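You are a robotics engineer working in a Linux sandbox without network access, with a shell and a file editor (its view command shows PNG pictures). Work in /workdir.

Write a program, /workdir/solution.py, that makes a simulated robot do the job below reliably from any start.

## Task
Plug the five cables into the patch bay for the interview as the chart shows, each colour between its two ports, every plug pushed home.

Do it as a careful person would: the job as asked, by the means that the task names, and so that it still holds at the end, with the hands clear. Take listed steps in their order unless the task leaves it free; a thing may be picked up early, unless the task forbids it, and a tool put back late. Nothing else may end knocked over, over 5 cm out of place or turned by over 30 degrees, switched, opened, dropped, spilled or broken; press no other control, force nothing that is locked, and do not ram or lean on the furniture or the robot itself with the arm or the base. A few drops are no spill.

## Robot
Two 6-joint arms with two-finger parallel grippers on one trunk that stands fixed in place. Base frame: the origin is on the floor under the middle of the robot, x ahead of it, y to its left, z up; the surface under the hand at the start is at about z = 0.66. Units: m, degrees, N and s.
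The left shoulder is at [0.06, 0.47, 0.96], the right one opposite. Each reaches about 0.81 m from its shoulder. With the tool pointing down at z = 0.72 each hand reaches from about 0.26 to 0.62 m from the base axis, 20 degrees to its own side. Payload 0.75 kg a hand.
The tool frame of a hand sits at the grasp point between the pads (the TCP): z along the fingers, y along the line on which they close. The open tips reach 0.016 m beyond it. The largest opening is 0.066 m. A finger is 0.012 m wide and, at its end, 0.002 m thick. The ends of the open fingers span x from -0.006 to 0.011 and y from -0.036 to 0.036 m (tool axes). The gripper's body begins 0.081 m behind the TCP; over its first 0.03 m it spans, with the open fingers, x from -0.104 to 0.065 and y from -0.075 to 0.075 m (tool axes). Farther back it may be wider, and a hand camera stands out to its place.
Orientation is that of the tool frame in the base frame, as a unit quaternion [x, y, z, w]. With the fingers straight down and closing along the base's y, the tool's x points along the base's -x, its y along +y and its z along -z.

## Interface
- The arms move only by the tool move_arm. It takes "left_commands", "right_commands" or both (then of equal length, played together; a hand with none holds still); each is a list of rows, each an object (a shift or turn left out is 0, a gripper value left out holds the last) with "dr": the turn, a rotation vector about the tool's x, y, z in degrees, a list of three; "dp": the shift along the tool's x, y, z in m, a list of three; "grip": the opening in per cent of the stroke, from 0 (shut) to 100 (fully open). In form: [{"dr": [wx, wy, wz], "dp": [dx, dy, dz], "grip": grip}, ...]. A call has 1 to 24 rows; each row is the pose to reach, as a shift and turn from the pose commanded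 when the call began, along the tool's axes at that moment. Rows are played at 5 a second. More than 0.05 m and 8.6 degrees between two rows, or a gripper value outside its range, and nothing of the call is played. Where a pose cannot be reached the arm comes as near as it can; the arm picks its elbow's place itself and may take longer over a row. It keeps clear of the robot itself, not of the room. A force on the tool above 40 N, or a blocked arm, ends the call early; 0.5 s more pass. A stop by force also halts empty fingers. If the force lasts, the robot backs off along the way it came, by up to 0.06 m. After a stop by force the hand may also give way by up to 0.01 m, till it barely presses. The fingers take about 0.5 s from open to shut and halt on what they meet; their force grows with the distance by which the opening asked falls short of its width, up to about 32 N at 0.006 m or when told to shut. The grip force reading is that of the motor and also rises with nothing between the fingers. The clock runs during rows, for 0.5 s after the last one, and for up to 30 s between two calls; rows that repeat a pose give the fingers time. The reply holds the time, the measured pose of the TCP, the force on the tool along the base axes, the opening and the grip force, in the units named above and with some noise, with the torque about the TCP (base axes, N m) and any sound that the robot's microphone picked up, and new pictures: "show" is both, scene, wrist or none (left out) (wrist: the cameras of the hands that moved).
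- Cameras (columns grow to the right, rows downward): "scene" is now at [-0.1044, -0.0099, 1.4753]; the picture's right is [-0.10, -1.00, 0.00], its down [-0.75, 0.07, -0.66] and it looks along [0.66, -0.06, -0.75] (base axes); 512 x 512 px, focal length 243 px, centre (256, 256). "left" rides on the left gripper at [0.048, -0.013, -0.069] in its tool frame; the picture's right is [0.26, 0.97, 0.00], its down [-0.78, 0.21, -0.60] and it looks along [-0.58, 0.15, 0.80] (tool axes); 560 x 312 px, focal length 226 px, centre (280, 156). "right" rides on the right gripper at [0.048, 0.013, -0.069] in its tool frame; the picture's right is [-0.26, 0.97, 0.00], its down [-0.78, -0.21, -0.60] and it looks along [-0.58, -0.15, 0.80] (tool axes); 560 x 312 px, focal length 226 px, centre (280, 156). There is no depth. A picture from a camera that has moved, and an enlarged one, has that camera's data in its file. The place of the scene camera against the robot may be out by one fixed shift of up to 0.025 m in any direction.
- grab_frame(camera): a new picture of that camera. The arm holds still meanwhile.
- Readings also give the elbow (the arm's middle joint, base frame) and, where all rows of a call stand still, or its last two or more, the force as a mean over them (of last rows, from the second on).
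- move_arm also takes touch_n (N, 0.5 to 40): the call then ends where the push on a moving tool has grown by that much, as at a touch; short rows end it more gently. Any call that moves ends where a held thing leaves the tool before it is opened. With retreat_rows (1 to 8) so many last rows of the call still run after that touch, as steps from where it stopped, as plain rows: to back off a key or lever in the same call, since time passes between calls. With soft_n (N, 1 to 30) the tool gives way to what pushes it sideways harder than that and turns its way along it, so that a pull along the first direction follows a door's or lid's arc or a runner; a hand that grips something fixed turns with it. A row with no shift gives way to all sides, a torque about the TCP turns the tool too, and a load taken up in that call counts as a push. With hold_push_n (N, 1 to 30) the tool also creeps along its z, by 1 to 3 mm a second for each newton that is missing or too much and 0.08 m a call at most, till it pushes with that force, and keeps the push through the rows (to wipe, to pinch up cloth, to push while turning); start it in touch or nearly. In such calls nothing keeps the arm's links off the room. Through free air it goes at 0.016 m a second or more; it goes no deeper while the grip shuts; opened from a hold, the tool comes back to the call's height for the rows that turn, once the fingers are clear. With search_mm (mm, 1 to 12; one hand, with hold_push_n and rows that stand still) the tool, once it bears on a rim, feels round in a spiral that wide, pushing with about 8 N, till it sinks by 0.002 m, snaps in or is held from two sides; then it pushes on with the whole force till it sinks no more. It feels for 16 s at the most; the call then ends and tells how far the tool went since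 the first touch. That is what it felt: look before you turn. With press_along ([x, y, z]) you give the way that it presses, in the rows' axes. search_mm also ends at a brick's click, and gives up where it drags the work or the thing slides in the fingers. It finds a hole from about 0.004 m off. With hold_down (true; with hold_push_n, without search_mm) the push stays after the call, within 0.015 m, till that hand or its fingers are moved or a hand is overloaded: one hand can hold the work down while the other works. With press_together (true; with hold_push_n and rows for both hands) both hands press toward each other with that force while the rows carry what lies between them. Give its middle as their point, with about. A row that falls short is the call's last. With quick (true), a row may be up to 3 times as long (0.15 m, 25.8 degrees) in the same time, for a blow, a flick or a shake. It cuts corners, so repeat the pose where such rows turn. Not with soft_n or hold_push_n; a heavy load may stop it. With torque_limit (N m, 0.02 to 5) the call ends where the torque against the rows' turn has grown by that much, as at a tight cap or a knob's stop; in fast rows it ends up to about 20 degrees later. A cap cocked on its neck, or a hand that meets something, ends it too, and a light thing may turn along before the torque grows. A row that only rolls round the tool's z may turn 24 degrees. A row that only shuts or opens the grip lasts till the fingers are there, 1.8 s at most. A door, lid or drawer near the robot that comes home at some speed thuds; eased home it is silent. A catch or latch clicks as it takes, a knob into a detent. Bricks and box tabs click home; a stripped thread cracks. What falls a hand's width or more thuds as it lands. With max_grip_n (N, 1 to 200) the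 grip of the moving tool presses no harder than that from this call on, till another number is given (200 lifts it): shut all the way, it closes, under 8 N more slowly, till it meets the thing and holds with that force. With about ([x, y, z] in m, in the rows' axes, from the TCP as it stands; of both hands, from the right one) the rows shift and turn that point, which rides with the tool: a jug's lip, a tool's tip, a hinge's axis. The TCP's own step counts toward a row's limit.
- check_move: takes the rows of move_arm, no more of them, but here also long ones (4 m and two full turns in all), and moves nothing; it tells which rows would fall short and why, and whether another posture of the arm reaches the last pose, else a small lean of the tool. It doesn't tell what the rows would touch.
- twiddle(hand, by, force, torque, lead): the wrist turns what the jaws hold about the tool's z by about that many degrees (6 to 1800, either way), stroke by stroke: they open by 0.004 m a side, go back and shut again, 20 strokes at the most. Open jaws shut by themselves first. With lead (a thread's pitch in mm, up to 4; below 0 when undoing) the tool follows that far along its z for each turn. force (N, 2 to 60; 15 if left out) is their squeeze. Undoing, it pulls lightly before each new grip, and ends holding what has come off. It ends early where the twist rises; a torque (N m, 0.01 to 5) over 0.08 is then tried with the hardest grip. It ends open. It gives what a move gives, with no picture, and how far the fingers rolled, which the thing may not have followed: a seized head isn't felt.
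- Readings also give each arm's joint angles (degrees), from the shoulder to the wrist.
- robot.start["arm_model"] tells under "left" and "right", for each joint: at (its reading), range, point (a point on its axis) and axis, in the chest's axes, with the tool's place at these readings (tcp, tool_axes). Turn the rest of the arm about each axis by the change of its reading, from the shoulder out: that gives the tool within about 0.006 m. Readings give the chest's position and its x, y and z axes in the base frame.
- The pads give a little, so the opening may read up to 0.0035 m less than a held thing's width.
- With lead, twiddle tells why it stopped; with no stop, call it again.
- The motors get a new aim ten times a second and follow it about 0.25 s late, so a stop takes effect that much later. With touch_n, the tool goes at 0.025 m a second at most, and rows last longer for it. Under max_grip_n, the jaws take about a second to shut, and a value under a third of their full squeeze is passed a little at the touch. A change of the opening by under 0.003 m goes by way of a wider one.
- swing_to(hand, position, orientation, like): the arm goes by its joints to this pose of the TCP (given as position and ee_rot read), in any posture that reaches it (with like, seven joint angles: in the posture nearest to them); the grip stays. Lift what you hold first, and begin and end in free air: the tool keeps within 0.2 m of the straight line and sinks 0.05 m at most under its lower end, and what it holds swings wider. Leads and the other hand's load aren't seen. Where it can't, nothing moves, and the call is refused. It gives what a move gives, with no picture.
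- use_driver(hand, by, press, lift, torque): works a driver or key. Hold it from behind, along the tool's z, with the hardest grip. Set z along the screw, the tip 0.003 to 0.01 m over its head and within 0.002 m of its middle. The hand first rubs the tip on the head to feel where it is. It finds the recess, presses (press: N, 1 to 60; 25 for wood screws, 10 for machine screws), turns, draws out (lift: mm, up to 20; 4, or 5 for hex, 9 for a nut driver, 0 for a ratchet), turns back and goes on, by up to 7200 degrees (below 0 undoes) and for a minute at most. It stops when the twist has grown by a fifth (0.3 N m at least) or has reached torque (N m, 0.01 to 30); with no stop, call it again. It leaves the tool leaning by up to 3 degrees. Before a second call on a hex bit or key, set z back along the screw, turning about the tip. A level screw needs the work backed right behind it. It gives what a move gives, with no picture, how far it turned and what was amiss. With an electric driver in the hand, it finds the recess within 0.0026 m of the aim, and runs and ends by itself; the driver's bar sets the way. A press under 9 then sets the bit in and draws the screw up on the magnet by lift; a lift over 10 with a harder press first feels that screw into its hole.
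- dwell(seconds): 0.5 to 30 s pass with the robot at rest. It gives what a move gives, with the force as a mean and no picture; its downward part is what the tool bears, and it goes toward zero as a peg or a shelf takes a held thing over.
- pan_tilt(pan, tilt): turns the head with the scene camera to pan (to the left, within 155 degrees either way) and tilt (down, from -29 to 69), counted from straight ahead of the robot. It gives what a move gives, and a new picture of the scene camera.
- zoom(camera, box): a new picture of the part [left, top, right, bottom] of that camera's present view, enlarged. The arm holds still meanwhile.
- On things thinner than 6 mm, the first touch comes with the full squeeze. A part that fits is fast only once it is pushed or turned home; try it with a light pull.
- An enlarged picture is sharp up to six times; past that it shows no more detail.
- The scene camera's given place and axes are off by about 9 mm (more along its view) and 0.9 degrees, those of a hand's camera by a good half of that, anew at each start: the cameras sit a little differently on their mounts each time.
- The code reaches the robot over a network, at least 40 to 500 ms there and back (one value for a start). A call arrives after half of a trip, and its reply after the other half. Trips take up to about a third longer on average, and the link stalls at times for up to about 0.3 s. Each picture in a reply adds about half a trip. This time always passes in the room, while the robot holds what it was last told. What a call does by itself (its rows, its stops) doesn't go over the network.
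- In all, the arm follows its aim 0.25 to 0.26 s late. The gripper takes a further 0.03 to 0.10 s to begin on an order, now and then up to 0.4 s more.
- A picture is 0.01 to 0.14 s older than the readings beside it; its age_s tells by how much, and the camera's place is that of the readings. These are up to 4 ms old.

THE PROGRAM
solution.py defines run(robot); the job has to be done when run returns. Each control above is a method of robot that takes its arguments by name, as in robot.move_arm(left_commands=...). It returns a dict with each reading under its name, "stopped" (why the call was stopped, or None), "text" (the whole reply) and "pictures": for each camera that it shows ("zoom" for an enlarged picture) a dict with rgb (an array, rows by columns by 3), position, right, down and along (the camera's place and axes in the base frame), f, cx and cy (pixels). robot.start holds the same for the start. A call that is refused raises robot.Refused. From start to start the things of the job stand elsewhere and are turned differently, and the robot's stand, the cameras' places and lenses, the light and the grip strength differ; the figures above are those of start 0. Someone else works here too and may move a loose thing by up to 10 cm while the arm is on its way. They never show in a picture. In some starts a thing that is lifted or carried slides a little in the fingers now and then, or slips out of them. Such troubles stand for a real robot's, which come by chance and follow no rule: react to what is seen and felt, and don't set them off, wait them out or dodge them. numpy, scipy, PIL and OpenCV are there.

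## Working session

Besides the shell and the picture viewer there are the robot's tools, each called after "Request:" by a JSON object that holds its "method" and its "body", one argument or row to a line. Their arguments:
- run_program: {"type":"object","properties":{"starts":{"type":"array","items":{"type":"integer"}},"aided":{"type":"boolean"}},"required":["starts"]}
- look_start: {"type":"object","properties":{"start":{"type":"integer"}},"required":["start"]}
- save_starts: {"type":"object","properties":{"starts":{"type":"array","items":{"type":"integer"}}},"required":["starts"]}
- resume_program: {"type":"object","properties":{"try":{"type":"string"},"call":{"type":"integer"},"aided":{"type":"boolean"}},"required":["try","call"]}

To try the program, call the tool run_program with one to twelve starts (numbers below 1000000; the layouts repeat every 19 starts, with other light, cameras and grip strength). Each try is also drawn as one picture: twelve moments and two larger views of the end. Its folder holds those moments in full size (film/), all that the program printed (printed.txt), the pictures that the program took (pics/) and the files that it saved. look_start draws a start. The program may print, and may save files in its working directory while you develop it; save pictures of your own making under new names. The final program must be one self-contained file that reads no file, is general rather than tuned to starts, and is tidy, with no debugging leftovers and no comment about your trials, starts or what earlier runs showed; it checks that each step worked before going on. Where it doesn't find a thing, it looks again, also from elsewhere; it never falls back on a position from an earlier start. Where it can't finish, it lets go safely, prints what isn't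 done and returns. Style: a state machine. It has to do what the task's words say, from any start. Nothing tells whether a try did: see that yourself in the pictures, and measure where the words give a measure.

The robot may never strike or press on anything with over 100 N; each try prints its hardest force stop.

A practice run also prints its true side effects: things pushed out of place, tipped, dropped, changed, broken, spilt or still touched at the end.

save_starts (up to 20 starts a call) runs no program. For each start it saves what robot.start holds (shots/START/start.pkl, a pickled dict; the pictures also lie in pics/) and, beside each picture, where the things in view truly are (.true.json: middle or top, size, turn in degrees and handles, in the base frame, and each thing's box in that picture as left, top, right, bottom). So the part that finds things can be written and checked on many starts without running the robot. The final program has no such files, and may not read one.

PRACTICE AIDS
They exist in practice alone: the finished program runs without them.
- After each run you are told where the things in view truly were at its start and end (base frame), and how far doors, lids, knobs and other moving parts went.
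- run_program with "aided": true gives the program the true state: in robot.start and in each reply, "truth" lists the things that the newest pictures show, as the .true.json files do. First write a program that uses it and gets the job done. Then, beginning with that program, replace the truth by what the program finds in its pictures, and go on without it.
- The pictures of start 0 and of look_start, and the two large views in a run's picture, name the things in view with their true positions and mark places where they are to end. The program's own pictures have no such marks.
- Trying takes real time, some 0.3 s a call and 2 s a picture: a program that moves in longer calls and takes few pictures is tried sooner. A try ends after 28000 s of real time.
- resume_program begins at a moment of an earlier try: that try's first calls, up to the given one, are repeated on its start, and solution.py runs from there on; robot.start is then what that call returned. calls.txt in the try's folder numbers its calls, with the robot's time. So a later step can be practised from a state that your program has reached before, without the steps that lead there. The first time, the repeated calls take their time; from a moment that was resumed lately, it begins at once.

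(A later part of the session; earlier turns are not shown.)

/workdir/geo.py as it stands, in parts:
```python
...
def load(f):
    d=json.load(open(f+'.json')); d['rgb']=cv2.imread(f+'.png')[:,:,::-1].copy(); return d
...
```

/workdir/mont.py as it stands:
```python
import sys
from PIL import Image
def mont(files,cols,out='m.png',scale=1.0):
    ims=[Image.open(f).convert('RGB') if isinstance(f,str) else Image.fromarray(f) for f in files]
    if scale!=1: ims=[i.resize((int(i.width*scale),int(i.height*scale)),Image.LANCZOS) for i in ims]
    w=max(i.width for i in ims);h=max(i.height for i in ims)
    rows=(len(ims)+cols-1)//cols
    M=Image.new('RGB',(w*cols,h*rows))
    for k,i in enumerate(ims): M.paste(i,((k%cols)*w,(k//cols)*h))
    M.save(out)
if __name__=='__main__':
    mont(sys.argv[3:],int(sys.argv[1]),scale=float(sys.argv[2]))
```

```bash
cd /workdir; d=$(ls -d runs/* | tail -1); cat $d/printed.txt | grep -v '^left_\|^t:' | sed 's/q \[.*\] None//; s/aoff \[[^]]*\]//' | cut -c1-330 | head -120; python3 mont.py 3 1 $(ls $d/pics/*.png | tail -n +7 | head -12)
```

```text
[([0.485, 0.353, 0.671], -88.0, 90), ([0.486, 0.313, 0.671], -88.0, 90)]
above t 4.6 p [0.4714 0.3116 0.8024] off [-4.6061 -1.051   2.4   ]  f [-3.2  1.5  1.5] w 0.033 0.1 
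low t 6.0 p [0.4774 0.3119 0.7102] off [-3.2122 -1.802   2.6   ]  f [-2.4  1.3  1.6] w 0.033 0.1 
low t 6.7 p [0.4784 0.3125 0.7095] off [-0.8183 -1.953   2.1   ]  f [-4.2  1.7  1.2] w 0.033 0.1 
touch t 8.8 p [0.4781 0.3124 0.6815] off [-1.1183 -2.053  24.1   ]  f [-1.5  0.8  6.3] w 0.0326 0.2 q [20.7 47.8  0.  94.  -0.2 38.5 28.4] stopped in row 8 (left hand): the force on the tool changed by as much as was asked; the commanded pose now lies on the row's line, as far along as the tool got
grip t 10.2 p [0.4788 0.3114 0.6814] off [ 0.7 -1.  -0.1]  f [-1.5  0.5 -0.3] w 0.0128 28.1 
[([0.485, 0.353, 0.672], -88.0, 90), ([0.487, 0.311, 0.672], -89.0, 91)]
lift t 11.2 p [0.4775 0.312  0.7249] off [-0.6 -0.4 -6.6]  f [ 3.8 -1.3 -3.1] w 0.0128 28.3 
[([0.485, 0.353, 0.672], -88.0, 90), ([0.486, 0.312, 0.715], -89.0, 91)]
in t 17.2 p [0.3731 0.0794 0.7113] off [1.2 3.1 2.4]  f [-2.7  4.   1.9] w 0.0128 28.1 
(array([0.383, 0.081, 0.7  ]), 0.0, 3)
in t 19.6 p [0.3744 0.079  0.7105] off [2.5 2.7 1.6]  f [-3.3  3.1  2.2] w 0.0128 27.7 
(array([0.384, 0.08 , 0.7  ]), 0.0, 3)
in t 21.9 p [0.3734 0.0793 0.7107] off [1.5 3.  1.8]  f [-2.8  3.3  1.3] w 0.0128 28.4 
(array([0.383, 0.08 , 0.7  ]), 0.0, 3)
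in t 24.4 p [0.374  0.0807 0.7118] off [2.1 3.4 2.9]  f [-2.6  3.4  1.7] w 0.0128 28.4 
(array([0.383, 0.082, 0.701]), 0.0, 3)
in t 26.9 p [0.3742 0.0821 0.7111] off [2.3 3.8 2.2]  f [-2.5  3.7  2. ] w 0.0128 28.4 
(array([0.384, 0.083, 0.7  ]), 0.0, 3)
in t 29.4 p [0.374  0.0818 0.7124] off [2.1 2.5 2.5]  f [-2.9  3.5  0.6] w 0.0128 27.9 
(array([0.384, 0.083, 0.702]), 0.0, 3)
al t 31.9 p [0.3745 0.083  0.7132] off [2.6 2.7 2.3]  f [-2.9  3.   1.6] w 0.0127 27.6 
    [0.384 0.084 0.702] 0.0 3 err [12.     -4.      1.8326]
al t 34.2 p [0.3852 0.0797 0.7147] off [1.3    3.4    1.9674]  f [-3.1  3.6  0.4] w 0.0127 28.0 
    [0.395 0.081 0.704] 0.0 3 err [ 1.     -1.     -0.1674]
al t 36.6 p [0.3869 0.0779 0.714 ] off [2.     2.6    1.4348]  f [-2.7  3.2  0.9] w 0.0127 28.2 
    [0.396 0.079 0.703] 0.0 3 err [-0.      1.      0.8326]
al t 38.9 p [0.3863 0.0793 0.7162] off [1.4    3.     2.8022]  f [-2.5  3.3  0.3] w 0.0127 28.1 
    [0.396 0.081 0.705] 0.0 3 err [-0.     -1.     -1.1674]
SEARCH t 46.1 p [0.4119 0.0783 0.716 ] off [0. 0. 0.]  f [-1.4  2.   3.9] w 0.0128 27.4 q [47.5 56.4  0.  65.9  1.7 60.4 51.7] stopped in row 4 (left hand): it sank and bears again, or is held from two sides; the commanded pose is now the measured one
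right_position: [0.3492, -0.3006, 0.8973]
right_ee_rot: [-0.001, 1.0, 0.002, -0.003]
right_ft_force: [0.3, 0.2, -0.4]
right_mean force: [0.64, 0.33, -0.09]
right_
[ 0.0256 -0.001  -0.0002] (array([0.421, 0.08 , 0.705]), 0.0, 0)
push t 46.9 p [0.4118 0.0786 0.7163] off [-5.1  0.3  0.3]  f [-8.   8.   2.4] w 0.0127 28.4 
(array([0.421, 0.08 , 0.705]), -1.0, 0) []
push t 47.7 p [0.4121 0.0787 0.7164] off [-9.8  0.4  0.4]  f [-18.5  18.4   8.4] w 0.0126 28.0 
(array([0.421, 0.081, 0.705]), -2.0, -1) []
push t 48.4 p [0.412  0.0788 0.7167] off [-14.9   0.5   0.7]  f [-25.2  24.5  12.5] w 0.0126 27.5 
(array([0.421, 0.081, 0.706]), -2.0, -1) []
pull t 49.6 p [0.4115 0.0781 0.7163] off [-4.4 -0.2  0.3]  f [-5.9  5.5 11. ] w 0.0127 27.7 
(array([0.421, 0.08 , 0.705]), -1.0, 0)
pull t 50.8 p [0.4115 0.0782 0.7153] off [ 6.6 -0.1 -0.7]  f [ 7.3 -6.   0.4] w 0.0128 28.2 
(array([0.421, 0.08 , 0.704]), 0.0, 1)
pull t 52.0 p [0.4109 0.0796 0.7165] off [17.   1.3  0.5]  f [ 15.6 -13.3  -6.8] w 0.0128 28.2 
(array([0.42 , 0.081, 0.705]), -2.0, 0)
pull t 53.1 p [0.4062 0.0815 0.7179] off [23.3  3.2  1.9]  f [ 20.3 -15.8  -8.8] w 0.0129 28.2 
(array([0.416, 0.083, 0.706]), -2.0, -1)
pull t 54.3 p [0.3995 0.0834 0.7182] off [27.6  5.1  2.2]  f [ 20.9 -14.4  -8.5] w 0.0129 28.2 
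(array([0.41 , 0.085, 0.706]), -2.0, -2)
pull t 55.4 p [0.3601 0.0796 0.7111] off [-0.8  1.3 -4.9]  f [ 2.7 -4.1 -3.1] w 0.0128 28.4 
(array([0.37 , 0.081, 0.699]), -3.0, -3)
pull t 56.6 p [0.3503 0.0838 0.7104] off [ 0.4  5.5 -5.6]  f [ 3.4 -3.8 -2.4] w 0.0128 28.0 
(array([0.361, 0.085, 0.698]), -3.0, -3)
pull t 57.8 p [0.3394 0.0835 0.7104] off [ 0.5  5.2 -5.6]  f [ 3.6 -4.2 -2.4] w 0.0128 27.8 
(array([0.35 , 0.085, 0.698]), -3.0, -3)
al t 60.1 p [0.3744 0.0764 0.723 ] off [-0.1  1.6  5.4]  f [-2.7  4.   1.4] w 0.0128 28.2 
    [0.385 0.077 0.711] -1.0 1 err [11.      5.6109 -8.3891]
al t 62.4 p [0.3818 0.0806 0.713 ] off [-3.7     0.1891  3.7891]  f [-4.9  4.1  2.3] w 0.0128 28.1 
    [0.392 0.081 0.701] -1.0 0 err [4.     1.6109 1.    ]
al t 64.7 p [0.3884 0.0823 0.7159] off [-1.1     0.2783  5.6891]  f [-4.5  4.1  2.8] w 0.0128 27.9 
    [0.399 0.083 0.704] 1.0 1 err [-3.     -1.6109 -1.3891]
al t 67.3 p [0.3835 0.0814 0.7124] off [-3.      0.9891  3.5783]  f [-4.8  5.2  3. ] w 0.0128 28.3 
    [0.394 0.082 0.702] 0.0 5 err [2.     0.     3.0543]
SEARCH t 71.3 p [0.393  0.0818 0.7138] off [0. 0. 0.]  f [ 1.2 -1.3  1.1] w 0.0128 27.9 q [48.8 53.1  0.  73.5  1.8 54.8 53.9] stopped in row 4 (left hand): it sank and bears again, or is held from two sides; the commanded pose is now the measured one
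right_position: [0.3492, -0.3007, 0.8975]
right_ee_rot: [-0.001, 1.0, 0.003, -0.003]
right_ft_force: [0.7, 0.7, 0.6]
right_mean force: [0.27, 0.27, -0.15]
right_tor
[0.0095 0.0004 0.0014] (array([0.403, 0.083, 0.703]), 1.0, 4)
push t 72.1 p [0.3929 0.0819 0.714 ] off [-5.1  0.1  0.2]  f [-3.2  3.9 -1.4] w 0.0128 28.0 
(array([0.403, 0.083, 0.703]), 0.0, 4) []
push t 72.9 p [0.393  0.0815 0.7141] off [-10.   -0.3   0.3]  f [-10.3   9.5   4.9] w 0.0128 27.6 
(array([0.403, 0.083, 0.703]), 1.0, 3) []
push t 73.6 p [0.3936 0.0805 0.7127] off [-14.4  -1.3  -1.1]  f [-14.5  11.9   8. ] w 0.0129 28.0 
(array([0.403, 0.083, 0.702]), 2.0, 5) []
push t 74.4 p [0.394  0.08   0.7113] off [-19.   -1.8  -2.5]  f [-18.   13.9  10.7] w 0.013 28.0 
(array([0.404, 0.082, 0.702]), 2.0, 6) []
push t 75.1 p [0.3944 0.0791 0.7101] off [-23.6  -2.7  -3.7]  f [-20.7  16.1  10.5] w 0.0133 28.4 
(array([0.404, 0.082, 0.701]), 3.0, 8) []
pull t 76.4 p [0.3951 0.0793 0.7079] off [-11.9  -2.5  -5.9]  f [-6.5  4.4 10. ] w 0.0133 27.9 
(array([0.404, 0.082, 0.699]), 3.0, 11)
pull t 77.5 p [0.3947 0.0807 0.7089] off [-1.3 -1.1 -4.9]  f [ 3.8 -4.1  0.1] w 0.0129 28.0 
(array([0.404, 0.083, 0.7  ]), 2.0, 10)
pull t 78.7 p [0.3937 0.0831 0.7116] off [ 8.7  1.3 -2.2]  f [ 9.4 -8.4 -2.7] w 0.0128 28.6 
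(array([0.403, 0.084, 0.702]), -1.0, 7)
pull t 79.8 p [0.3728 0.085  0.7062] off [-1.2  3.2 -7.6]  f [ 3.  -4.2 -3.7] w 0.0128 28.5 
(array([0.382, 0.087, 0.696]), -1.0, 5)
pull t 81.0 p [0.3615 0.0858 0.7078] off [-1.5  4.  -6. ]  f [ 3.8 -3.8 -3. ] w 0.0128 27.8 
(array([0.371, 0.087, 0.698]), -1.0, 5)
pull t 82.2 p [0.3514 0.0855 0.7083] off [-0.6  3.7 -5.5]  f [ 3.3 -4.5 -2.9] w 0.0128 27.8 
(array([0.361, 0.087, 0.698]), -1.0, 5)
pull t 83.3 p [0.3399 0.0864 0.7096] off [-1.1  4.6 -4.2]  f [ 2.1 -4.7 -3.3] w 0.0128 28.3 
(array([0.35 , 0.088, 0.7  ]), -1.0, 5)
pull t 84.5 p [0.33   0.0877 0.7117] off [ 0.   5.9 -2.1]  f [ 2.9 -4.  -2.2] w 0.0128 28.0 
(array([0.34 , 0.089, 0.702]), -1.0, 5)
al t 86.8 p [0.3735 0.075  0.7191] off [-1.5  0.9  5. ]  f [-3.3  3.6  0.3] w 0.0128 28.1 
    [0.383 0.076 0.709] -1.0 8 err [13.      4.6109 -0.1131]
al t 89.1 p [0.3825 0.0777 0.7178] off [-5.5    -1.0109  3.8131]  f [-6.3  5.7  2.6] w 0.0128 27.9 
    [0.392 0.079 0.708] 0.0 8 err [4.     1.     0.8869]
al t 91.4 p [0.383  0.0778 0.7183] off [-9.     -1.9109  3.4262]  f [-9.4  6.1  3.8] w 0.0128 27.4 
    [0.393 0.079 0.709] 1.0 9 err [3.     0.3891 0.4978]
al t 93.7 p [0.3831 0.0789 0.716 ] off [-11.9     -1.2      0.6284]  f [-10.4   9.1   3.7] w 0.0128 27.4 
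    [0.393 0.08  0.707] 1.0 10 err [ 3.     -0.6109  3.1087]
SEARCH t 107.9 p [0.3895 0.0805 0.7097] off [0. 0. 0.]  f [ 1.5 -1.9  0.1] w 0.0128 27.6 q [49.  54.3  0.  72.   2.2 56.6 50.2] stopped in row 4 (left hand): it sank and bears again, or is held from two sides; the commanded pose is now the measured one
right_position: [0.3492, -0.3007, 0.8977]
right_ee_rot: [-0.001, 1.0, 0.003, -0.003]
right_ft_force: [0.6, -0.3, -0.8]
right_mean force: [0.06, 0.03, -0.01]
righ
[ 0.0064  0.0016 -0.0063] (array([0.395, 0.082, 0.702]), -3.0, 23)
push t 108.7 p [0.3895 0.0805 0.7102] off [-5.   0.   0.5]  f [-6.7  5.1  1.4] w 0.0128 28.5 
(array([0.395, 0.082, 0.702]), -3.0, 23) []
push t 109.4 p [0.3898 0.0794 0.7093] off [-9.7 -1.1 -0.4]  f [-11.1   8.6   4.3] w 0.0128 27.8 
(array([0.395, 0.081, 0.702]), -3.0, 23) []
push t 110.2 p [0.391  0.0789 0.7066] off [-13.5  -1.6  -3.1]  f [-12.1   9.8   3. ] w 0.0129 27.7 
(array([0.396, 0.081, 0.7  ]), -3.0, 26) []
```

View /workdir/m.png

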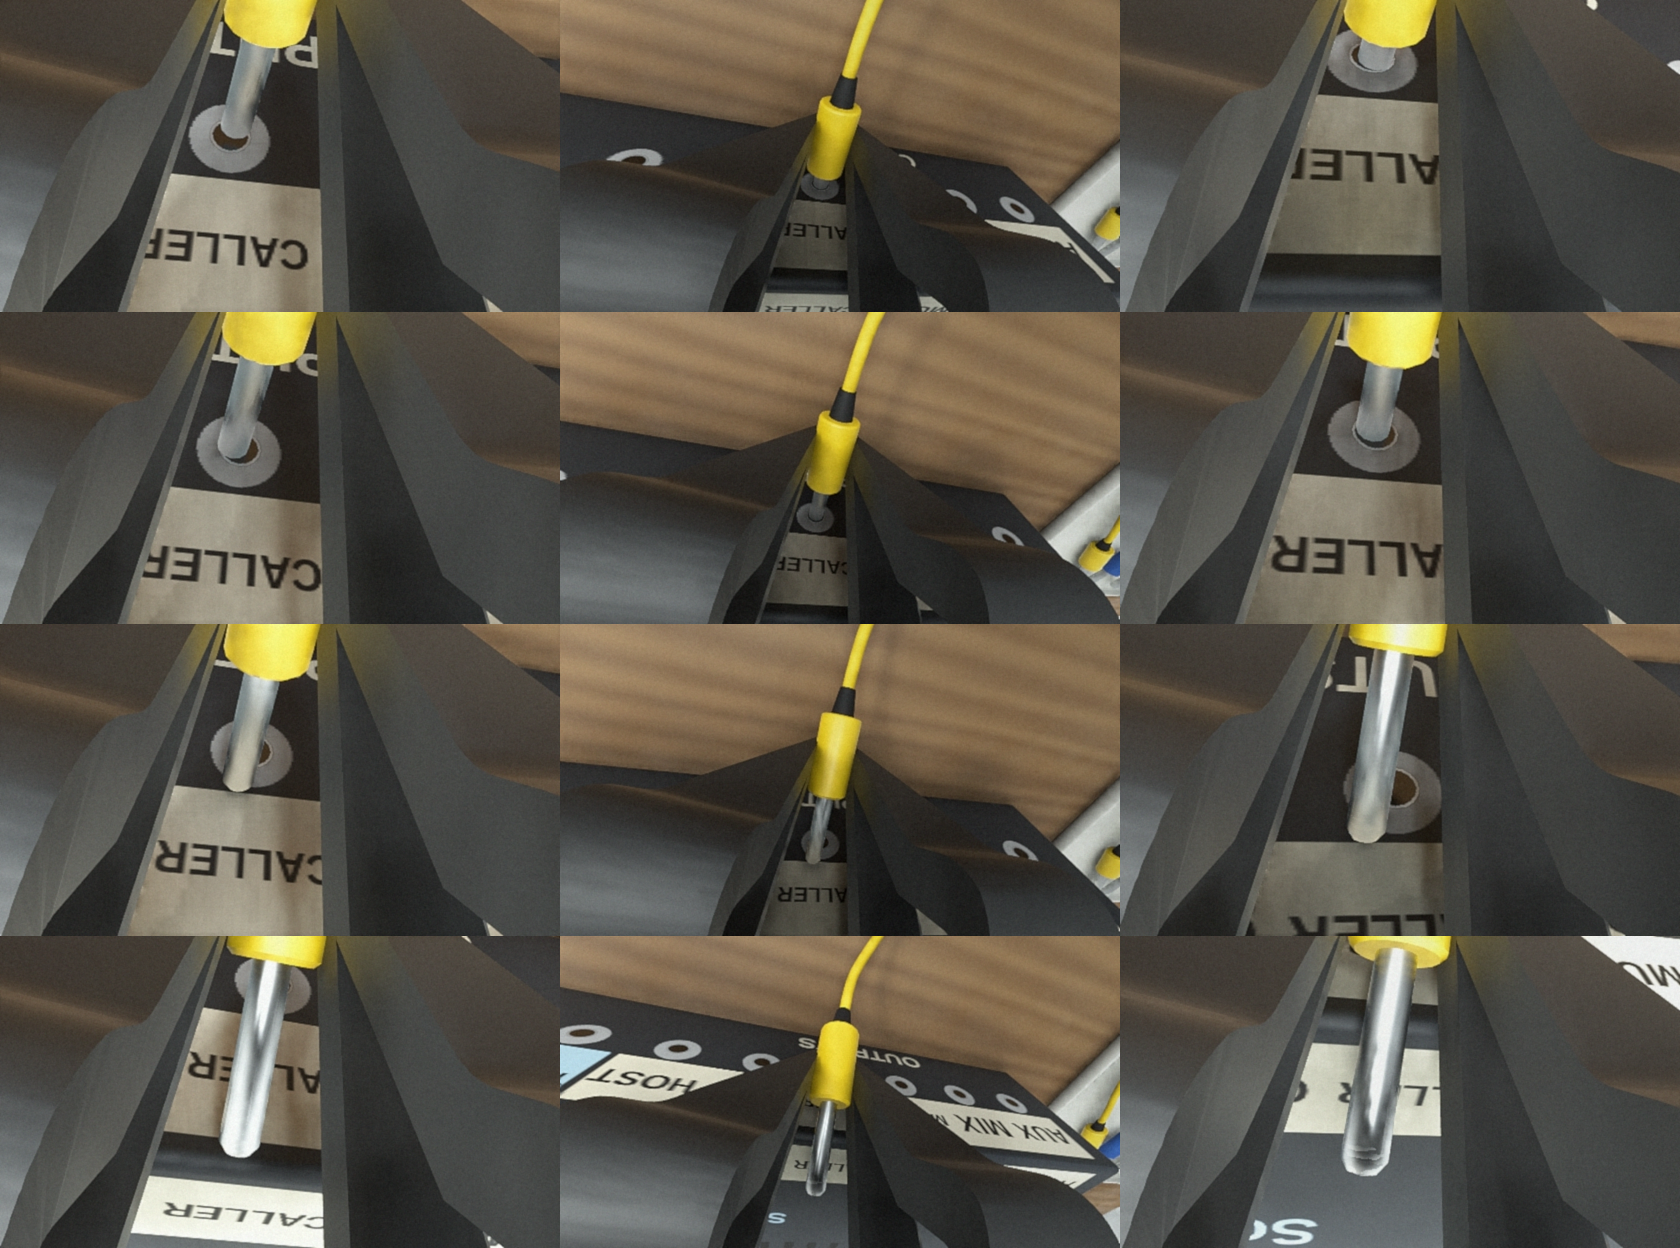

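```bash
cd /workdir; cat > lib1.py <<'E'
import numpy as np, pickle
from scipy.spatial.transform import Rotation as Rot
np.set_printoptions(precision=4,suppress=True,linewidth=200)
DOWN=np.array([[-1.,0,0],[0,1,0],[0,0,-1]])
def Rz(a): return Rot.from_euler('z',a,degrees=True).as_matrix()
def Ry(a): return Rot.from_euler('y',a,degrees=True).as_matrix()
def Rx(a): return Rot.from_euler('x',a,degrees=True).as_matrix()
def rv(R): return Rot.from_matrix(R).as_rotvec()
def ex(v): return Rot.from_rotvec(v).as_matrix()
LOG=[]
class Kin:
    def __init__(s,start,side):
        m=start['arm_model'][side]; s.use=[0,1,3,4,5,6]
        s.at=np.radians(m['at'])[s.use]; s.lim=np.radians(m['range'])[s.use]
        s.pt=np.array(m['point'])[s.use]+start['chest position']; s.ax=np.array(m['axis'])[s.use]; s.ax/=np.linalg.norm(s.ax,axis=1)[:,None]
        s.tcp=np.array(m['tcp'])+start['chest position']; s.R0=Rot.from_matrix(np.array(m['tool_axes']).T).as_matrix()
    def fk(s,q):
        R=np.eye(3);t=np.zeros(3);A=[];P=[]
        Rs=Rot.from_rotvec(s.ax*(q-s.at)[:,None]).as_matrix()
        for a,p,Ri in zip(s.ax,s.pt,Rs):
            A.append(R@a);P.append(R@p+t); t=R@(p-Ri@p)+t; R=R@Ri
        p=R@s.tcp+t; A=np.array(A);P=np.array(P)
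        return p,R@s.R0,np.vstack([np.cross(A,p-P).T,A.T])
    def ik(s,p,R,q=None):
        q=s.at.copy() if q is None else q.copy()
        for i in range(60):
            p1,R1,J=s.fk(q); e=np.r_[p-p1,rv(R@R1.T)]
            if np.abs(e).max()<1e-6: return q
            d=np.linalg.solve(J.T@J+1e-6*np.eye(6),J.T@e); d*=min(1,0.3/np.abs(d).max())
            q=np.clip(q+d,s.lim[:,0],s.lim[:,1])
        return None
class Arm:
    def __init__(s,robot,side):
        s.robot=robot; s.side=side; s.take(robot.start); s.cp=s.p.copy(); s.cR=s.R.copy()
        s.kin=Kin(robot.start if 'arm_model' in robot.start else pickle.load(open('/workdir/shots/0/start.pkl','rb')),side)
    def take(s,r):
        s.r=r
        s.p=np.array(r[s.side+'_position']); s.R=Rot.from_quat(r[s.side+'_ee_rot']).as_matrix()
        s.f=np.array(r[s.side+'_ft_force']); s.w=r[s.side+'_grip_width']; s.q=np.radians(r[s.side+'_joint angles'])[[0,1,3,4,5,6]]
    def path(s,poses,grip=None,step=0.04,astep=7,hold=0,tag='',**kw):
        seq=[];p0,R0=s.cp,s.cR
        for p,R in poses:
            p=np.asarray(p,float); v=rv(R@R0.T)
            n=int(max(1,np.ceil(np.linalg.norm(p-p0)/step-1e-6),np.ceil(np.degrees(np.linalg.norm(v))/astep)))
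            seq+=[(p0+(p-p0)*k/n,ex(v*k/n)@R0) for k in range(1,n+1)]; p0,R0=p,R
        seq+=[seq[-1]]*hold
        while seq:
            part,seq=seq[:24],seq[24:]
            rows=[dict(dp=(s.cR.T@(p-s.cp)).tolist(),dr=np.degrees(rv(s.cR.T@R)).tolist()) for p,R in part]
            if grip is not None:
                for r in rows: r['grip']=grip
            k=dict(kw)
            if seq: k.pop('show',None)
            r=s.robot.move_arm(**{s.side+'_commands':rows},**k)
            s.take(r); s.cp,s.cR=part[-1]
            if r['stopped']:
                print('STOP',r['stopped']); s.cp,s.cR=s.p.copy(),s.R.copy(); break
        LOG.append(dict(side=s.side,tag=tag,cp=s.cp,cR=s.cR,r=r))
        return r
    def to(s,p,R=None,**kw): return s.path([(p,s.cR if R is None else R)],**kw)
    def rel(s,d,dR=np.eye(3),**kw): return s.to(s.cp+d,dR@s.cR,**kw)
    def say(s,tag=''):
        print(tag,s.side[0],'t',s.r['t'],'p',s.p,'off',((s.p-s.cp)*1000).round(1),np.degrees(rv(s.R@s.cR.T)).round(1),'f',s.f,'m',s.r[s.side+'_torque'],'w',s.w,'q',np.degrees(s.q).round(1))
def plugs(r,col): return [(t['centre'],t['yaw'],t['tilt']) for t in r.get('truth',[]) if t['name']==col+' jack plug']
def thing(r,n): return [t for t in r['truth'] if t['name']==n][0]
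def held(r,col,near):
    c,yaw,tilt=min(plugs(r,col),key=lambda p:np.linalg.norm(np.array(p[0])-near))
    return np.array(c),yaw+90,tilt-90
def save(): pickle.dump(LOG,open('log.pkl','wb'))
E
cat lib1.py > solution.py; cat >> solution.py <<'E'
def run(robot):
    L=Arm(robot,'left'); R_=Arm(robot,'right')
    LOG.append(dict(start=robot.start))
    bay=np.array(thing(robot.start,'patch bay')['centre']); xp=bay[0]-0.08
    rng=np.random.default_rng(1)
    L.to([0.33,0.35,0.9],DOWN); R_.to([0.33,-0.35,0.9],DOWN)
    for a,sg in ((L,1),(R_,-1)):
        y=max(bay[1],0.05) if sg>0 else -0.1
        for k,(p,R) in enumerate([((xp-0.10,y+sg*0.05,0.84),DOWN),((xp-0.09,y,0.79),Ry(-15)@DOWN),((xp-0.09,y-sg*0.07,0.79),Rx(-sg*20)@Ry(-15)@DOWN),((xp-0.15,y+sg*0.15,0.80),Rz(-sg*45)@Ry(-15)@DOWN),((xp-0.16,y-sg*0.03,0.80),Rx(-sg*50)@DOWN),((xp-0.10,y+sg*0.05,0.84),DOWN)]):
            a.to(p,R,tag='look',show='wrist'); a.say('look')
        a.to([0.30,sg*0.4,0.85],Ry(-25)@DOWN,tag='fingers',show='wrist')
        if sg<0:
            a.to((xp-0.09,-0.12,0.74),Ry(-15)@DOWN,tag='small')
            c=a.cp.copy();cR=a.cR.copy()
            for i in range(16):
                a.to(c+rng.normal(size=3)*0.008,ex(rng.normal(size=3)*0.02)@cR,tag='small',step=0.01,hold=1)
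        a.to([0.33,sg*0.35,0.9],DOWN)
    LOG.append(dict(tag='scene',r=robot.zoom(camera='scene',box=[170,100,340,270])))
    L.to([0.36,0.08,0.80],Rx(-55)@DOWN,grip=10); R_.to([0.33,-0.08,0.80],Rx(55)@Ry(-15)@DOWN,grip=50)
    L.to([0.36,0,0.80]-L.cR[:,2]*0.009); L.say('give')
    for d in (0.04,0.02,0.009):
        r=R_.to([0.33,0,0.80]-R_.cR[:,2]*d,step=0.01,tag='take',show='both' if d<0.01 else 'none'); R_.say('take'); print(r['text'][:200])
    LOG.append(dict(tag='scene',r=robot.zoom(camera='scene',box=[190,200,310,320])))
    save()
E
```

```text
(no output)
```

Request:
{"method": "run_program", "body": {
  "starts": [0,6,13,3],
  "aided": true
}}

```text
start 0: the program ran to its end; ended at 73 s after 43 calls; force stops 0; side effects: none; picture: runs/007_start0/film.png
truly, at the start (base frame, m): red patch cable middle [0.359, 0.361, 0.667]; red jack plug middle [0.502, 0.4, 0.671], turned -83.0 degrees; red jack plug middle [0.507, 0.36, 0.671], turned -83.0 degrees; blue patch cable middle [0.369, 0.283, 0.667]; blue jack plug middle [0.512, 0.322, 0.671], turned -83.0 degrees; blue jack plug middle [0.517, 0.283, 0.671], turned -83.0 degrees; yellow patch cable middle [0.379, 0.206, 0.667]; yellow jack plug middle [0.522, 0.245, 0.671], turned -83.0 degrees; yellow jack plug middle [0.527, 0.205, 0.671], turned -83.0 degrees; green patch cable middle [0.411, -0.474, 0.667]; green jack plug middle [0.558, -0.46, 0.671], turned -92.0 degrees; green jack plug middle [0.557, -0.5, 0.671], turned -92.0 degrees; purple patch cable middle [0.408, -0.552, 0.667]; purple jack plug middle [0.555, -0.538, 0.671], turned -92.0 degrees; purple jack plug middle [0.554, -0.578, 0.671], turned -92.0 degrees; patch bay middle [0.565, -0.11, 0.704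], turned -90.0 degrees
truly, at the end (base frame, m): red patch cable middle [0.359, 0.361, 0.667]; red jack plug middle [0.502, 0.4, 0.671], turned -83.0 degrees; red jack plug middle [0.507, 0.36, 0.671], turned -83.0 degrees; blue patch cable middle [0.369, 0.283, 0.667]; blue jack plug middle [0.512, 0.322, 0.671], turned -83.0 degrees; blue jack plug middle [0.517, 0.283, 0.671], turned -83.0 degrees; yellow patch cable middle [0.379, 0.206, 0.667]; yellow jack plug middle [0.522, 0.245, 0.671], turned -83.0 degrees; yellow jack plug middle [0.527, 0.205, 0.671], turned -83.0 degrees; green patch cable middle [0.411, -0.474, 0.667]; purple patch cable middle [0.408, -0.552, 0.667]; patch bay middle [0.565, -0.11, 0.704], turned -90.0 degrees; wide cable tray middle [0.405, 0.288, 0.666], turned -83.0 degrees
04, 0.04] w 0.0661 q [ 48.1  34.7 108.8  98.2  31.  -39.8]
look l t 16.7 p [0.3841 0.1001 0.8429] off [-0.9  0.1  2.9] [-0.5  0.2  0.2] f [-2.2  1.5 -0.2] m [-0.09, 0.0, -0.01] w 0.0661 q [48.6 34.9 80.7  0.5 64.2 48.5]
look r t 22.8 p [ 0.3815 -0.1513  0.8416] off [-3.5 -1.3  1.6] [-0.2  0.1  0.1] f [-2.6 -2.5 -0.9] m [0.03, 0.03, -0.01] w 0.0661 q [44.8 28.6 92.2 -0.1 59.4 44.6]
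look r t 24.2 p [ 0.3927 -0.102   0.7926] off [-2.3 -2.   2.6] [-0.4  0.3 -0.2] f [-1.4 -3.6  1.4] m [-0.05, 0.03, -0.03] w 0.0661 q [ 52.6  36.4  90.6 -16.8  45.7  63.6]
look r t 25.7 p [ 0.3964 -0.035   0.7905] off [ 1.4 -5.   0.5] [-1.  -0.   0.1] f [-2.4 -3.4  1.3] m [-0.08, 0.01, -0.01] w 0.0661 q [52.6 38.3 89.9 -1.8 27.8 56.5]
look r t 28.2 p [ 0.3353 -0.2471  0.7979] off [ 0.3  2.9 -2.1] [-0.   0.2 -0.5] f [ 2.3  1.5 -2.1] m [-0.02, 0.05, -0.03] w 0.0661 q [ 38.   14.1 130.7   5.1  20.6 -11. ]
look r t 31.1 p [ 0.3262 -0.0731  0.801 ] off [ 1.2 -3.1  1. ] [-0.6 -0.2  0.2] f [-1.7 -1.4  3. ] m [-0.06, 0.01, 0.02] w 0.0661 q [ 42.7  31.  117.6 100.1  34.5 -47.7]
look r t 33.6 p [ 0.3855 -0.1522  0.8422] off [ 0.5 -2.2  2.2] [ 0.2  0.  -0.3] f [-2.6 -3.7  0.6] m [0.05, -0.04, 0.0] w 0.0661 q [44.3 28.7 91.9  0.2 59.4 44.4]
give l t 68.3 p [0.3578 0.0073 0.8101] off [-2.2 -0.1  4.9] [-0. -0.  0.] f [-2.7  1.8  1.7] m [-0.07, 0.05, -0.02] w 0.0062 q [ 45.1  38.5 102.5  99.   35.9 -40.9]
take r t 70.3 p [ 0.3191 -0.0361  0.8121] off [ -0.5  -4.5 -10.1] [-1.1  0.4 -0. ] f [ 0.4 -1.5 -1.4] m [0.01, -0.01, 0.07] w 0.033 q [ 53.2  30.3 120.9 146.9  29.  -81.6]
t: 70.3
left_position: [0.3589, 0.0063, 0.8093]
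left_ee_rot: [0.001, 0.886, -0.463, 0.0]
left_ft_force: [-0.5, 1.0, 2.2]
left_torque: [0.01, -0.05, 0.01]
left_grip_width: 0.0062
left_gripper_force: 0.
take r t 71.4 p [ 0.3255 -0.0187  0.8123] off [ 0.7 -2.9  1.2] [-0.2 -0.3 -0. ] f [-1.9 -2.8  1.4] m [0.1, -0.04, 0.04] w 0.033 q [ 54.   32.3 117.2 147.7  28.3 -81.6]
t: 71.4
left_position: [0.359, 0.0062, 0.8093]
left_ee_rot: [0.001, 0.886, -0.463, 0.0]
left_ft_force: [-1.2, 0.7, 0.4]
left_torque: [0.04, -0.07, 0.03]
left_grip_width: 0.0062
left_gripper_force: 0.1
take r t 72.6 p [ 0.3296 -0.0105  0.8067] off [ 1.9 -3.4  1.7] [-0.2 -0.3 -0. ] f [-1.9 -2.1  1.6] m [0.1, -0.04, 0.03] w 0.033 q [ 54.3  34.1 115.  148.   27.9 -81.7]
t: 72.6
left_position: [0.359, 0.0062, 0.8093]
left_ee_rot: [0.001, 0.886, -0.463, 0.0]
left_ft_force: [-0.4, 1.3, 1.9]
left_torque: [0.07, -0.07, 0.02]
left_grip_width: 0.0062
left_gripper_force: 0.1

start 6: the program ran to its end; ended at 76 s after 43 calls; force stops 0; side effects: none; picture: runs/007_start6/film.png
truly, at the start (base frame, m): red patch cable middle [0.412, 0.405, 0.667]; red jack plug middle [0.558, 0.38, 0.671], turned -92.0 degrees; blue patch cable middle [0.41, 0.327, 0.667]; blue jack plug middle [0.557, 0.342, 0.671], turned -92.0 degrees; blue jack plug middle [0.555, 0.302, 0.671], turned -92.0 degrees; yellow patch cable middle [0.407, 0.249, 0.667]; yellow jack plug middle [0.554, 0.264, 0.671], turned -92.0 degrees; yellow jack plug middle [0.553, 0.224, 0.671], turned -92.0 degrees; green patch cable middle [0.406, -0.438, 0.667]; green jack plug middle [0.55, -0.405, 0.671], turned -85.0 degrees; green jack plug middle [0.554, -0.445, 0.671], turned -85.0 degrees; purple patch cable middle [0.413, -0.516, 0.667]; purple jack plug middle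 [0.557, -0.482, 0.671], turned -85.0 degrees; purple jack plug middle [0.561, -0.522, 0.671], turned -85.0 degrees; patch bay middle [0.515, -0.06, 0.704], turned -90.0 degrees; wide cable tray middle [0.446, 0.326, 0.666], turned -92.0 degrees
truly, at the end (base frame, m): red patch cable middle [0.412, 0.405, 0.667]; red jack plug middle [0.559, 0.42, 0.671], turned -92.0 degrees; red jack plug middle [0.558, 0.38, 0.671], turned -92.0 degrees; blue patch cable middle [0.41, 0.327, 0.667]; blue jack plug middle [0.557, 0.342, 0.671], turned -92.0 degrees; blue jack plug middle [0.555, 0.302, 0.671], turned -92.0 degrees; yellow patch cable middle [0.407, 0.249, 0.667]; yellow jack plug middle [0.554, 0.264, 0.671], turned -92.0 degrees; yellow jack plug middle [0.553, 0.224, 0.671], turned -92.0 degrees; green patch cable middle [0.406, -0.438, 0.667]; purple patch cable middle [0.413, -0.516, 0.667]; patch bay middle [0.515, -0.06, 0.704], turned -90.0 degrees; wide cable tray middle [0.446, 0.326, 0.666], turned -92.0 degrees
1] w 0.066 q [ 53.8  31.2 116.7 111.2  28.6 -49.7]
look l t 17.2 p [0.3354 0.1021 0.8419] off [0.4 2.1 1.9] [-0.2 -0.2  0.1] f [-2.8  3.9  1.4] m [-0.06, 0.02, 0.01] w 0.066 q [53.2 29.4 90.7 -0.1 59.6 53.4]
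look r t 23.6 p [ 0.3338 -0.1521  0.8423] off [-1.2 -2.1  2.3] [ 0.2  0.  -0.2] f [-2.3 -1.8 -0.9] m [0.05, -0.06, -0.01] w 0.066 q [ 49.2  23.1 101.6   0.2  55.2  49.2]
look r t 25.1 p [ 0.3446 -0.1031  0.7938] off [-0.4 -3.1  3.8] [-0.2  0.2 -0.4] f [-2.  -2.6  0.8] m [-0.08, 0.03, -0.02] w 0.066 q [ 57.6  31.9  99.  -18.6  42.8  70.8]
look r t 26.8 p [ 0.3471 -0.0336  0.7907] off [ 2.1 -3.6  0.7] [-0.8 -0.1 -0.4] f [-0.9 -2.1  1.3] m [-0.08, 0.04, 0.01] w 0.066 q [57.8 34.4 97.8 -7.4 23.9 66.7]
look r t 29.3 p [ 0.2862 -0.2464  0.7983] off [ 1.2  3.6 -1.7] [ 0.3 -0.  -0.4] f [ 1.1  2.6 -1.1] m [-0.03, 0.04, -0.04] w 0.066 q [ 44.6   9.5 138.8   0.6  16.6  -0.5]
look r t 32.3 p [ 0.2762 -0.0728  0.8024] off [ 1.2 -2.8  2.4] [-0.3 -0.5 -0.1] f [-2.1 -2.2  2. ] m [-0.07, -0.06, -0.03] w 0.066 q [ 48.7  27.3 125.9 113.9  33.1 -57.7]
look r t 35.0 p [ 0.3363 -0.1514  0.8428] off [ 1.3 -1.4  2.8] [ 0.3 -0.1 -0.1] f [-1.6 -3.2 -0.1] m [0.08, -0.05, -0.06] w 0.066 q [ 49.   23.3 101.2   0.2  55.3  48.9]
give l t 70.8 p [0.3597 0.0077 0.8083] off [-0.3  0.3  3.1] [-0.1  0.2 -0.2] f [-1.4  2.8  0.8] m [-0.05, 0.04, -0.04] w 0.0075 q [ 44.8  39.  102.   98.4  36.3 -40.4]
take r t 72.8 p [ 0.3188 -0.0355  0.8139] off [-0.8 -3.9 -8.3] [-1.   0.4  0.1] f [-0.4 -0.7 -1.7] m [0.04, -0.01, 0.04] w 0.033 q [ 53.3  30.1 120.9 147.   28.9 -81.6]
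t: 72.8
left_position: [0.3607, 0.007, 0.8086]
left_ee_rot: [0.0, 0.887, -0.463, -0.001]
left_ft_force: [-2.1, 1.7, 1.3]
left_torque: [-0.1, 0.08, -0.01]
left_grip_width: 0.0075
left_gripper_force: 0.
take r t 74.0 p [ 0.3259 -0.018   0.8141] off [ 1.1 -2.2  3. ] [ 0.1 -0.1 -0.3] f [-2.3 -2.1  1.2] m [0.06, -0.04, 0.05] w 0.033 q [ 54.1  32.1 117.1 147.9  28.1 -81.5]
t: 74.0
left_position: [0.3609, 0.0069, 0.8087]
left_ee_rot: [0.0, 0.887, -0.463, -0.001]
left_ft_force: [-1.6, 2.2, 1.8]
left_torque: [-0.08, 0.06, -0.01]
left_grip_width: 0.0075
left_gripper_force: 
take r t 75.2 p [ 0.3291 -0.0093  0.8078] off [ 1.4 -2.2  2.8] [ 0.1 -0.1 -0.3] f [-1.3 -2.7  1. ] m [0.09, -0.01, 0.04] w 0.033 q [ 54.5  34.1 114.8 148.3  27.8 -81.5]
t: 75.2
left_position: [0.361, 0.0068, 0.8087]
left_ee_rot: [0.001, 0.887, -0.463, 0.0]
left_ft_force: [-2.6, 2.6, 1.1]
left_torque: [-0.07, 0.04, -0.02]
left_grip_width: 0.0075
left_gripper_force: 0.

start 13: the program ran to its end; ended at 84 s after 43 calls; force stops 0; side effects: none; picture: runs/007_start13/film.png
truly, at the start (base frame, m): red patch cable middle [0.323, 0.468, 0.667]; red jack plug middle [0.466, 0.505, 0.671], turned -83.0 degrees; red jack plug middle [0.471, 0.465, 0.671], turned -83.0 degrees; blue patch cable middle [0.332, 0.391, 0.667]; blue jack plug middle [0.475, 0.428, 0.671], turned -83.0 degrees; blue jack plug middle [0.479, 0.388, 0.671], turned -83.0 degrees; yellow patch cable middle [0.341, 0.314, 0.667]; yellow jack plug middle [0.484, 0.35, 0.671], turned -83.0 degrees; yellow jack plug middle [0.488, 0.31, 0.671], turned -83.0 degrees; green patch cable middle [0.401, -0.34, 0.667]; purple patch cable middle [0.412, -0.418, 0.667]; purple jack plug middle [0.554, -0.378, 0.671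], turned -82.0 degrees; wide cable tray middle [0.368, 0.395, 0.666], turned -83.0 degrees; patch bay middle [0.515, -0.01, 0.704], turned -90.0 degrees
truly, at the end (base frame, m): red patch cable middle [0.323, 0.468, 0.667]; red jack plug middle [0.466, 0.505, 0.671], turned -83.0 degrees; red jack plug middle [0.471, 0.465, 0.671], turned -83.0 degrees; blue patch cable middle [0.332, 0.391, 0.667]; blue jack plug middle [0.475, 0.428, 0.671], turned -83.0 degrees; blue jack plug middle [0.479, 0.388, 0.671], turned -83.0 degrees; yellow patch cable middle [0.341, 0.314, 0.667]; yellow jack plug middle [0.484, 0.35, 0.671], turned -83.0 degrees; yellow jack plug middle [0.488, 0.31, 0.671], turned -83.0 degrees; green patch cable middle [0.401, -0.34, 0.667]; purple patch cable middle [0.412, -0.418, 0.667]; patch bay middle [0.515, -0.01, 0.704], turned -90.0 degrees; narrow cable tray middle [0.443, -0.374, 0.666], turned -82.0 degrees; wide cable tray middle [0.368, 0.395, 0.666], turned -83.0 degrees
04, 0.03] w 0.066 q [ 54.   31.5 116.7 112.1  28.3 -50.7]
look l t 18.9 p [0.3375 0.1019 0.839 ] off [ 2.5  1.9 -1. ] [-0.1 -0.5  0.2] f [-1.5  3.   0. ] m [-0.06, -0.02, 0.02] w 0.066 q [53.1 29.9 90.5 -0.3 59.3 53.4]
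look r t 26.1 p [ 0.3322 -0.1487  0.8436] off [-2.8  1.3  3.6] [ 0.6 -0.1 -0. ] f [-2.2 -2.8  1.2] m [0.1, -0.06, -0.02] w 0.066 q [ 49.6  23.  101.5   0.4  55.1  49.3]
look r t 27.9 p [ 0.346  -0.1017  0.7943] off [ 1.  -1.7  4.3] [ 0.   0.4 -0.3] f [-1.1 -3.5  1.2] m [-0.04, 0.05, -0.06] w 0.066 q [ 57.4  32.   98.5 -18.1  42.9  70.2]
look r t 29.9 p [ 0.3463 -0.0334  0.7951] off [ 1.3 -3.4  5.1] [-0.3  0.1 -0.2] f [-0.4 -3.   1. ] m [-0.09, 0.02, -0.01] w 0.066 q [57.7 33.7 98.1 -6.1 24.  65.5]
look r t 32.7 p [ 0.2856 -0.2475  0.7972] off [ 0.6  2.5 -2.8] [ 0.1  0.4 -0.3] f [ 1.5  1.5 -2.2] m [-0.01, 0.05, -0.05] w 0.066 q [ 44.3   9.6 138.8   1.5  16.8  -1.7]
look r t 35.9 p [ 0.2752 -0.0734  0.8025] off [ 0.2 -3.4  2.5] [-0.1 -0.4 -0. ] f [-1.3 -2.5  0.6] m [-0.07, -0.04, 0.01] w 0.066 q [ 48.7  27.3 126.1 114.3  33.4 -58.2]
look r t 38.7 p [ 0.3357 -0.1497  0.841 ] off [0.7 0.3 1. ] [ 0.8  0.1 -0.5] f [-2.9 -2.9  1.4] m [0.09, -0.04, -0.01] w 0.066 q [ 49.   23.5 101.2   0.7  54.8  49. ]
give l t 78.3 p [0.3597 0.0077 0.8078] off [-0.3  0.3  2.6] [ 0.3 -0.4 -0.2] f [-2.   1.8  1.2] m [-0.03, 0.04, 0.0] w 0.0073 q [ 45.   38.8 102.2  98.5  35.6 -40.9]
take r t 80.4 p [ 0.3179 -0.0355  0.8138] off [-1.7 -3.9 -8.4] [-0.9  0.8  0.1] f [ 0.5 -0.6 -3.2] m [0.05, -0.01, 0.05] w 0.033 q [ 53.2  30.  121.  146.4  28.9 -80.7]
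t: 80.4
left_position: [0.3604, 0.0073, 0.8078]
left_ee_rot: [0.003, 0.888, -0.459, 0.003]
left_ft_force: [-1.1, 2.2, 1.4]
left_torque: [-0.05, 0.07, 0.0]
left_grip_width: 0.0073
left_gripper_force: 0
take r t 81.8 p [ 0.3263 -0.0167  0.8153] off [ 1.5 -0.9  4.2] [ 0.3  0.1 -0.3] f [-0.5 -2.6  1.9] m [0.08, 0.0, 0.06] w 0.033 q [ 54.   32.1 116.9 147.3  28.3 -80.6]
t: 81.8
left_position: [0.3606, 0.0072, 0.8077]
left_ee_rot: [0.003, 0.888, -0.459, 0.004]
left_ft_force: [-1.4, 1.1, 0.6]
left_torque: [-0.08, 0.05, -0.03]
left_grip_width: 0.0073
left_gripper_force:
take r t 83.1 p [ 0.3287 -0.0069  0.8101] off [1.  0.2 5.1] [ 0.2  0.1 -0.2] f [-0.7 -2.1  1.5] m [0.08, -0.03, 0.07] w 0.033 q [ 54.6  33.9 114.5 147.6  27.5 -80.6]
t: 83.1
left_position: [0.3607, 0.0071, 0.8077]
left_ee_rot: [0.003, 0.888, -0.459, 0.004]
left_ft_force: [-1.1, 1.9, 1.7]
left_torque: [-0.06, 0.02, 0.01]
left_grip_width: 0.0073
left_gripper_force:

start 3: the program ran to its end; ended at 65 s after 43 calls; force stops 0; side effects: none; picture: runs/007_start3/film.png
truly, at the start (base frame, m): red patch cable middle [0.347, 0.366, 0.667]; red jack plug middle [0.488, 0.41, 0.671], turned -81.0 degrees; red jack plug middle [0.495, 0.37, 0.671], turned -81.0 degrees; blue patch cable middle [0.36, 0.289, 0.667]; blue jack plug middle [0.501, 0.333, 0.671], turned -81.0 degrees; blue jack plug middle [0.508, 0.293, 0.671], turned -81.0 degrees; yellow patch cable middle [0.373, 0.212, 0.667]; yellow jack plug middle [0.514, 0.256, 0.671], turned -81.0 degrees; yellow jack plug middle [0.52, 0.216, 0.671], turned -81.0 degrees; green patch cable middle [0.456, -0.476, 0.667]; green jack plug middle [0.598, -0.434, 0.671], turned -81.0 degrees; green jack plug middle [0.604, -0.474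, 0.671], turned -81.0 degrees; purple patch cable middle [0.468, -0.553, 0.667]; purple jack plug middle [0.609, -0.511, 0.671], turned -81.0 degrees; purple jack plug middle [0.615, -0.551, 0.671], turned -81.0 degrees; patch bay middle [0.565, -0.11, 0.704], turned -90.0 degrees
truly, at the end (base frame, m): red patch cable middle [0.347, 0.366, 0.667]; red jack plug middle [0.488, 0.41, 0.671], turned -81.0 degrees; red jack plug middle [0.495, 0.37, 0.671], turned -81.0 degrees; blue patch cable middle [0.36, 0.289, 0.667]; blue jack plug middle [0.501, 0.333, 0.671], turned -81.0 degrees; blue jack plug middle [0.508, 0.293, 0.671], turned -81.0 degrees; yellow patch cable middle [0.373, 0.212, 0.667]; yellow jack plug middle [0.514, 0.256, 0.671], turned -81.0 degrees; yellow jack plug middle [0.52, 0.216, 0.671], turned -81.0 degrees; green patch cable middle [0.456, -0.476, 0.667]; purple patch cable middle [0.468, -0.553, 0.667]; patch bay middle [0.565, -0.11, 0.704], turned -90.0 degrees; wide cable tray middle [0.396, 0.295, 0.666], turned -81.0 degrees
0.07, 0.06] w 0.0659 q [ 48.1  34.6 109.1  98.6  30.8 -40.4]
look l t 15.3 p [0.3842 0.1007 0.8423] off [-0.8  0.7  2.3] [-0.7 -0.1  0.2] f [-1.9  3.   1. ] m [-0.06, -0.02, 0.01] w 0.0659 q [48.6 34.6 81.3  0.5 63.6 48.5]
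look r t 20.8 p [ 0.3847 -0.1505  0.8429] off [-0.3 -0.5  2.9] [-0.   0.   0.1] f [-2.8 -2.8  0.3] m [0.08, -0.05, -0.02] w 0.0659 q [44.5 28.8 91.6  0.  59.6 44.4]
look r t 22.1 p [ 0.3942 -0.1027  0.7931] off [-0.8 -2.7  3.1] [-0.3  0.2 -0. ] f [-1.4 -2.   1.5] m [-0.1, 0.07, -0.04] w 0.0659 q [ 52.5  36.2  90.8 -16.8  45.4  63.5]
look r t 23.4 p [ 0.3958 -0.0345  0.7937] off [ 0.8 -4.5  3.7] [-0.5 -0.2 -0. ] f [-2.2 -2.7  1.3] m [-0.08, 0.01, 0.03] w 0.0659 q [52.6 37.8 90.3 -1.4 27.4 56.2]
look r t 25.6 p [ 0.3353 -0.2482  0.7968] off [ 0.3  1.8 -3.2] [-0.1  0.4 -0.3] f [ 2.7  2.1 -1.4] m [-0.03, 0.1, 0.0] w 0.0659 q [ 37.8  14.3 130.7   5.3  20.7 -11.7]
look r t 28.2 p [ 0.3248 -0.0706  0.8025] off [-0.2 -0.6  2.5] [-0.5 -0.6  0.1] f [-2.2 -1.7  1. ] m [-0.1, -0.05, -0.05] w 0.0659 q [ 43.2  30.7 117.7 100.8  34.1 -48.1]
look r t 30.5 p [ 0.3852 -0.1512  0.8441] off [ 0.2 -1.2  4.1] [ 0.5  0.  -0.2] f [-2.2 -2.9 -0.5] m [0.08, 0.01, -0.03] w 0.0659 q [44.3 28.5 91.8  0.4 59.5 44.3]
give l t 61.3 p [0.3578 0.0065 0.8082] off [-2.2 -0.9  3. ] [-0.  0. -0.] f [-1.3  1.9  1.1] m [-0.05, 0.06, -0.05] w 0.007 q [ 45.2  38.9 102.4  99.3  35.9 -41.2]
take r t 63.1 p [ 0.318  -0.0363  0.8126] off [-1.6 -4.7 -9.6] [-1.   0.4  0.1] f [ 0.4 -0.8 -2.9] m [0.13, -0.04, 0.05] w 0.0331 q [ 53.3  30.1 121.1 147.   29.  -81.7]
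t: 63.1
left_position: [0.3587, 0.0058, 0.8078]
left_ee_rot: [0.0, 0.887, -0.462, 0.001]
left_ft_force: [-1.7, 2.5, 2.1]
left_torque: [-0.09, 0.05, -0.02]
left_grip_width: 0.007
left_gripper_force: 0.
take r t 64.1 p [ 0.3251 -0.0171  0.8141] off [ 0.3 -1.3  3. ] [ 0.1 -0.3 -0.1] f [-1.7 -2.9  1.5] m [0.09, 0.0, 0.07] w 0.0331 q [ 54.2  32.2 117.1 147.9  28.3 -81.6]
t: 64.1
left_position: [0.3589, 0.0058, 0.8078]
left_ee_rot: [0.0, 0.887, -0.462, 0.001]
left_ft_force: [-1.6, 0.8, 1.5]
left_torque: [-0.06, 0.04, 0.0]
left_grip_width: 0.007
left_gripper_force: 0.3

take r t 65.1 p [ 0.3296 -0.0088  0.808 ] off [ 1.9 -1.7  3. ] [ 0.1 -0.4 -0.1] f [-1.1 -1.6  2.1] m [0.12, -0.01, 0.06] w 0.0331 q [ 54.4  34.1 114.8 148.1  27.9 -81.6]
t: 65.1
left_position: [0.359, 0.0057, 0.8077]
left_ee_rot: [0.0, 0.887, -0.462, 0.001]
left_ft_force: [-2.4, 2.2, 1.4]
left_torque: [-0.07, 0.06, -0.02]
left_grip_width: 0.007
left_gripper_force: 0.1
```

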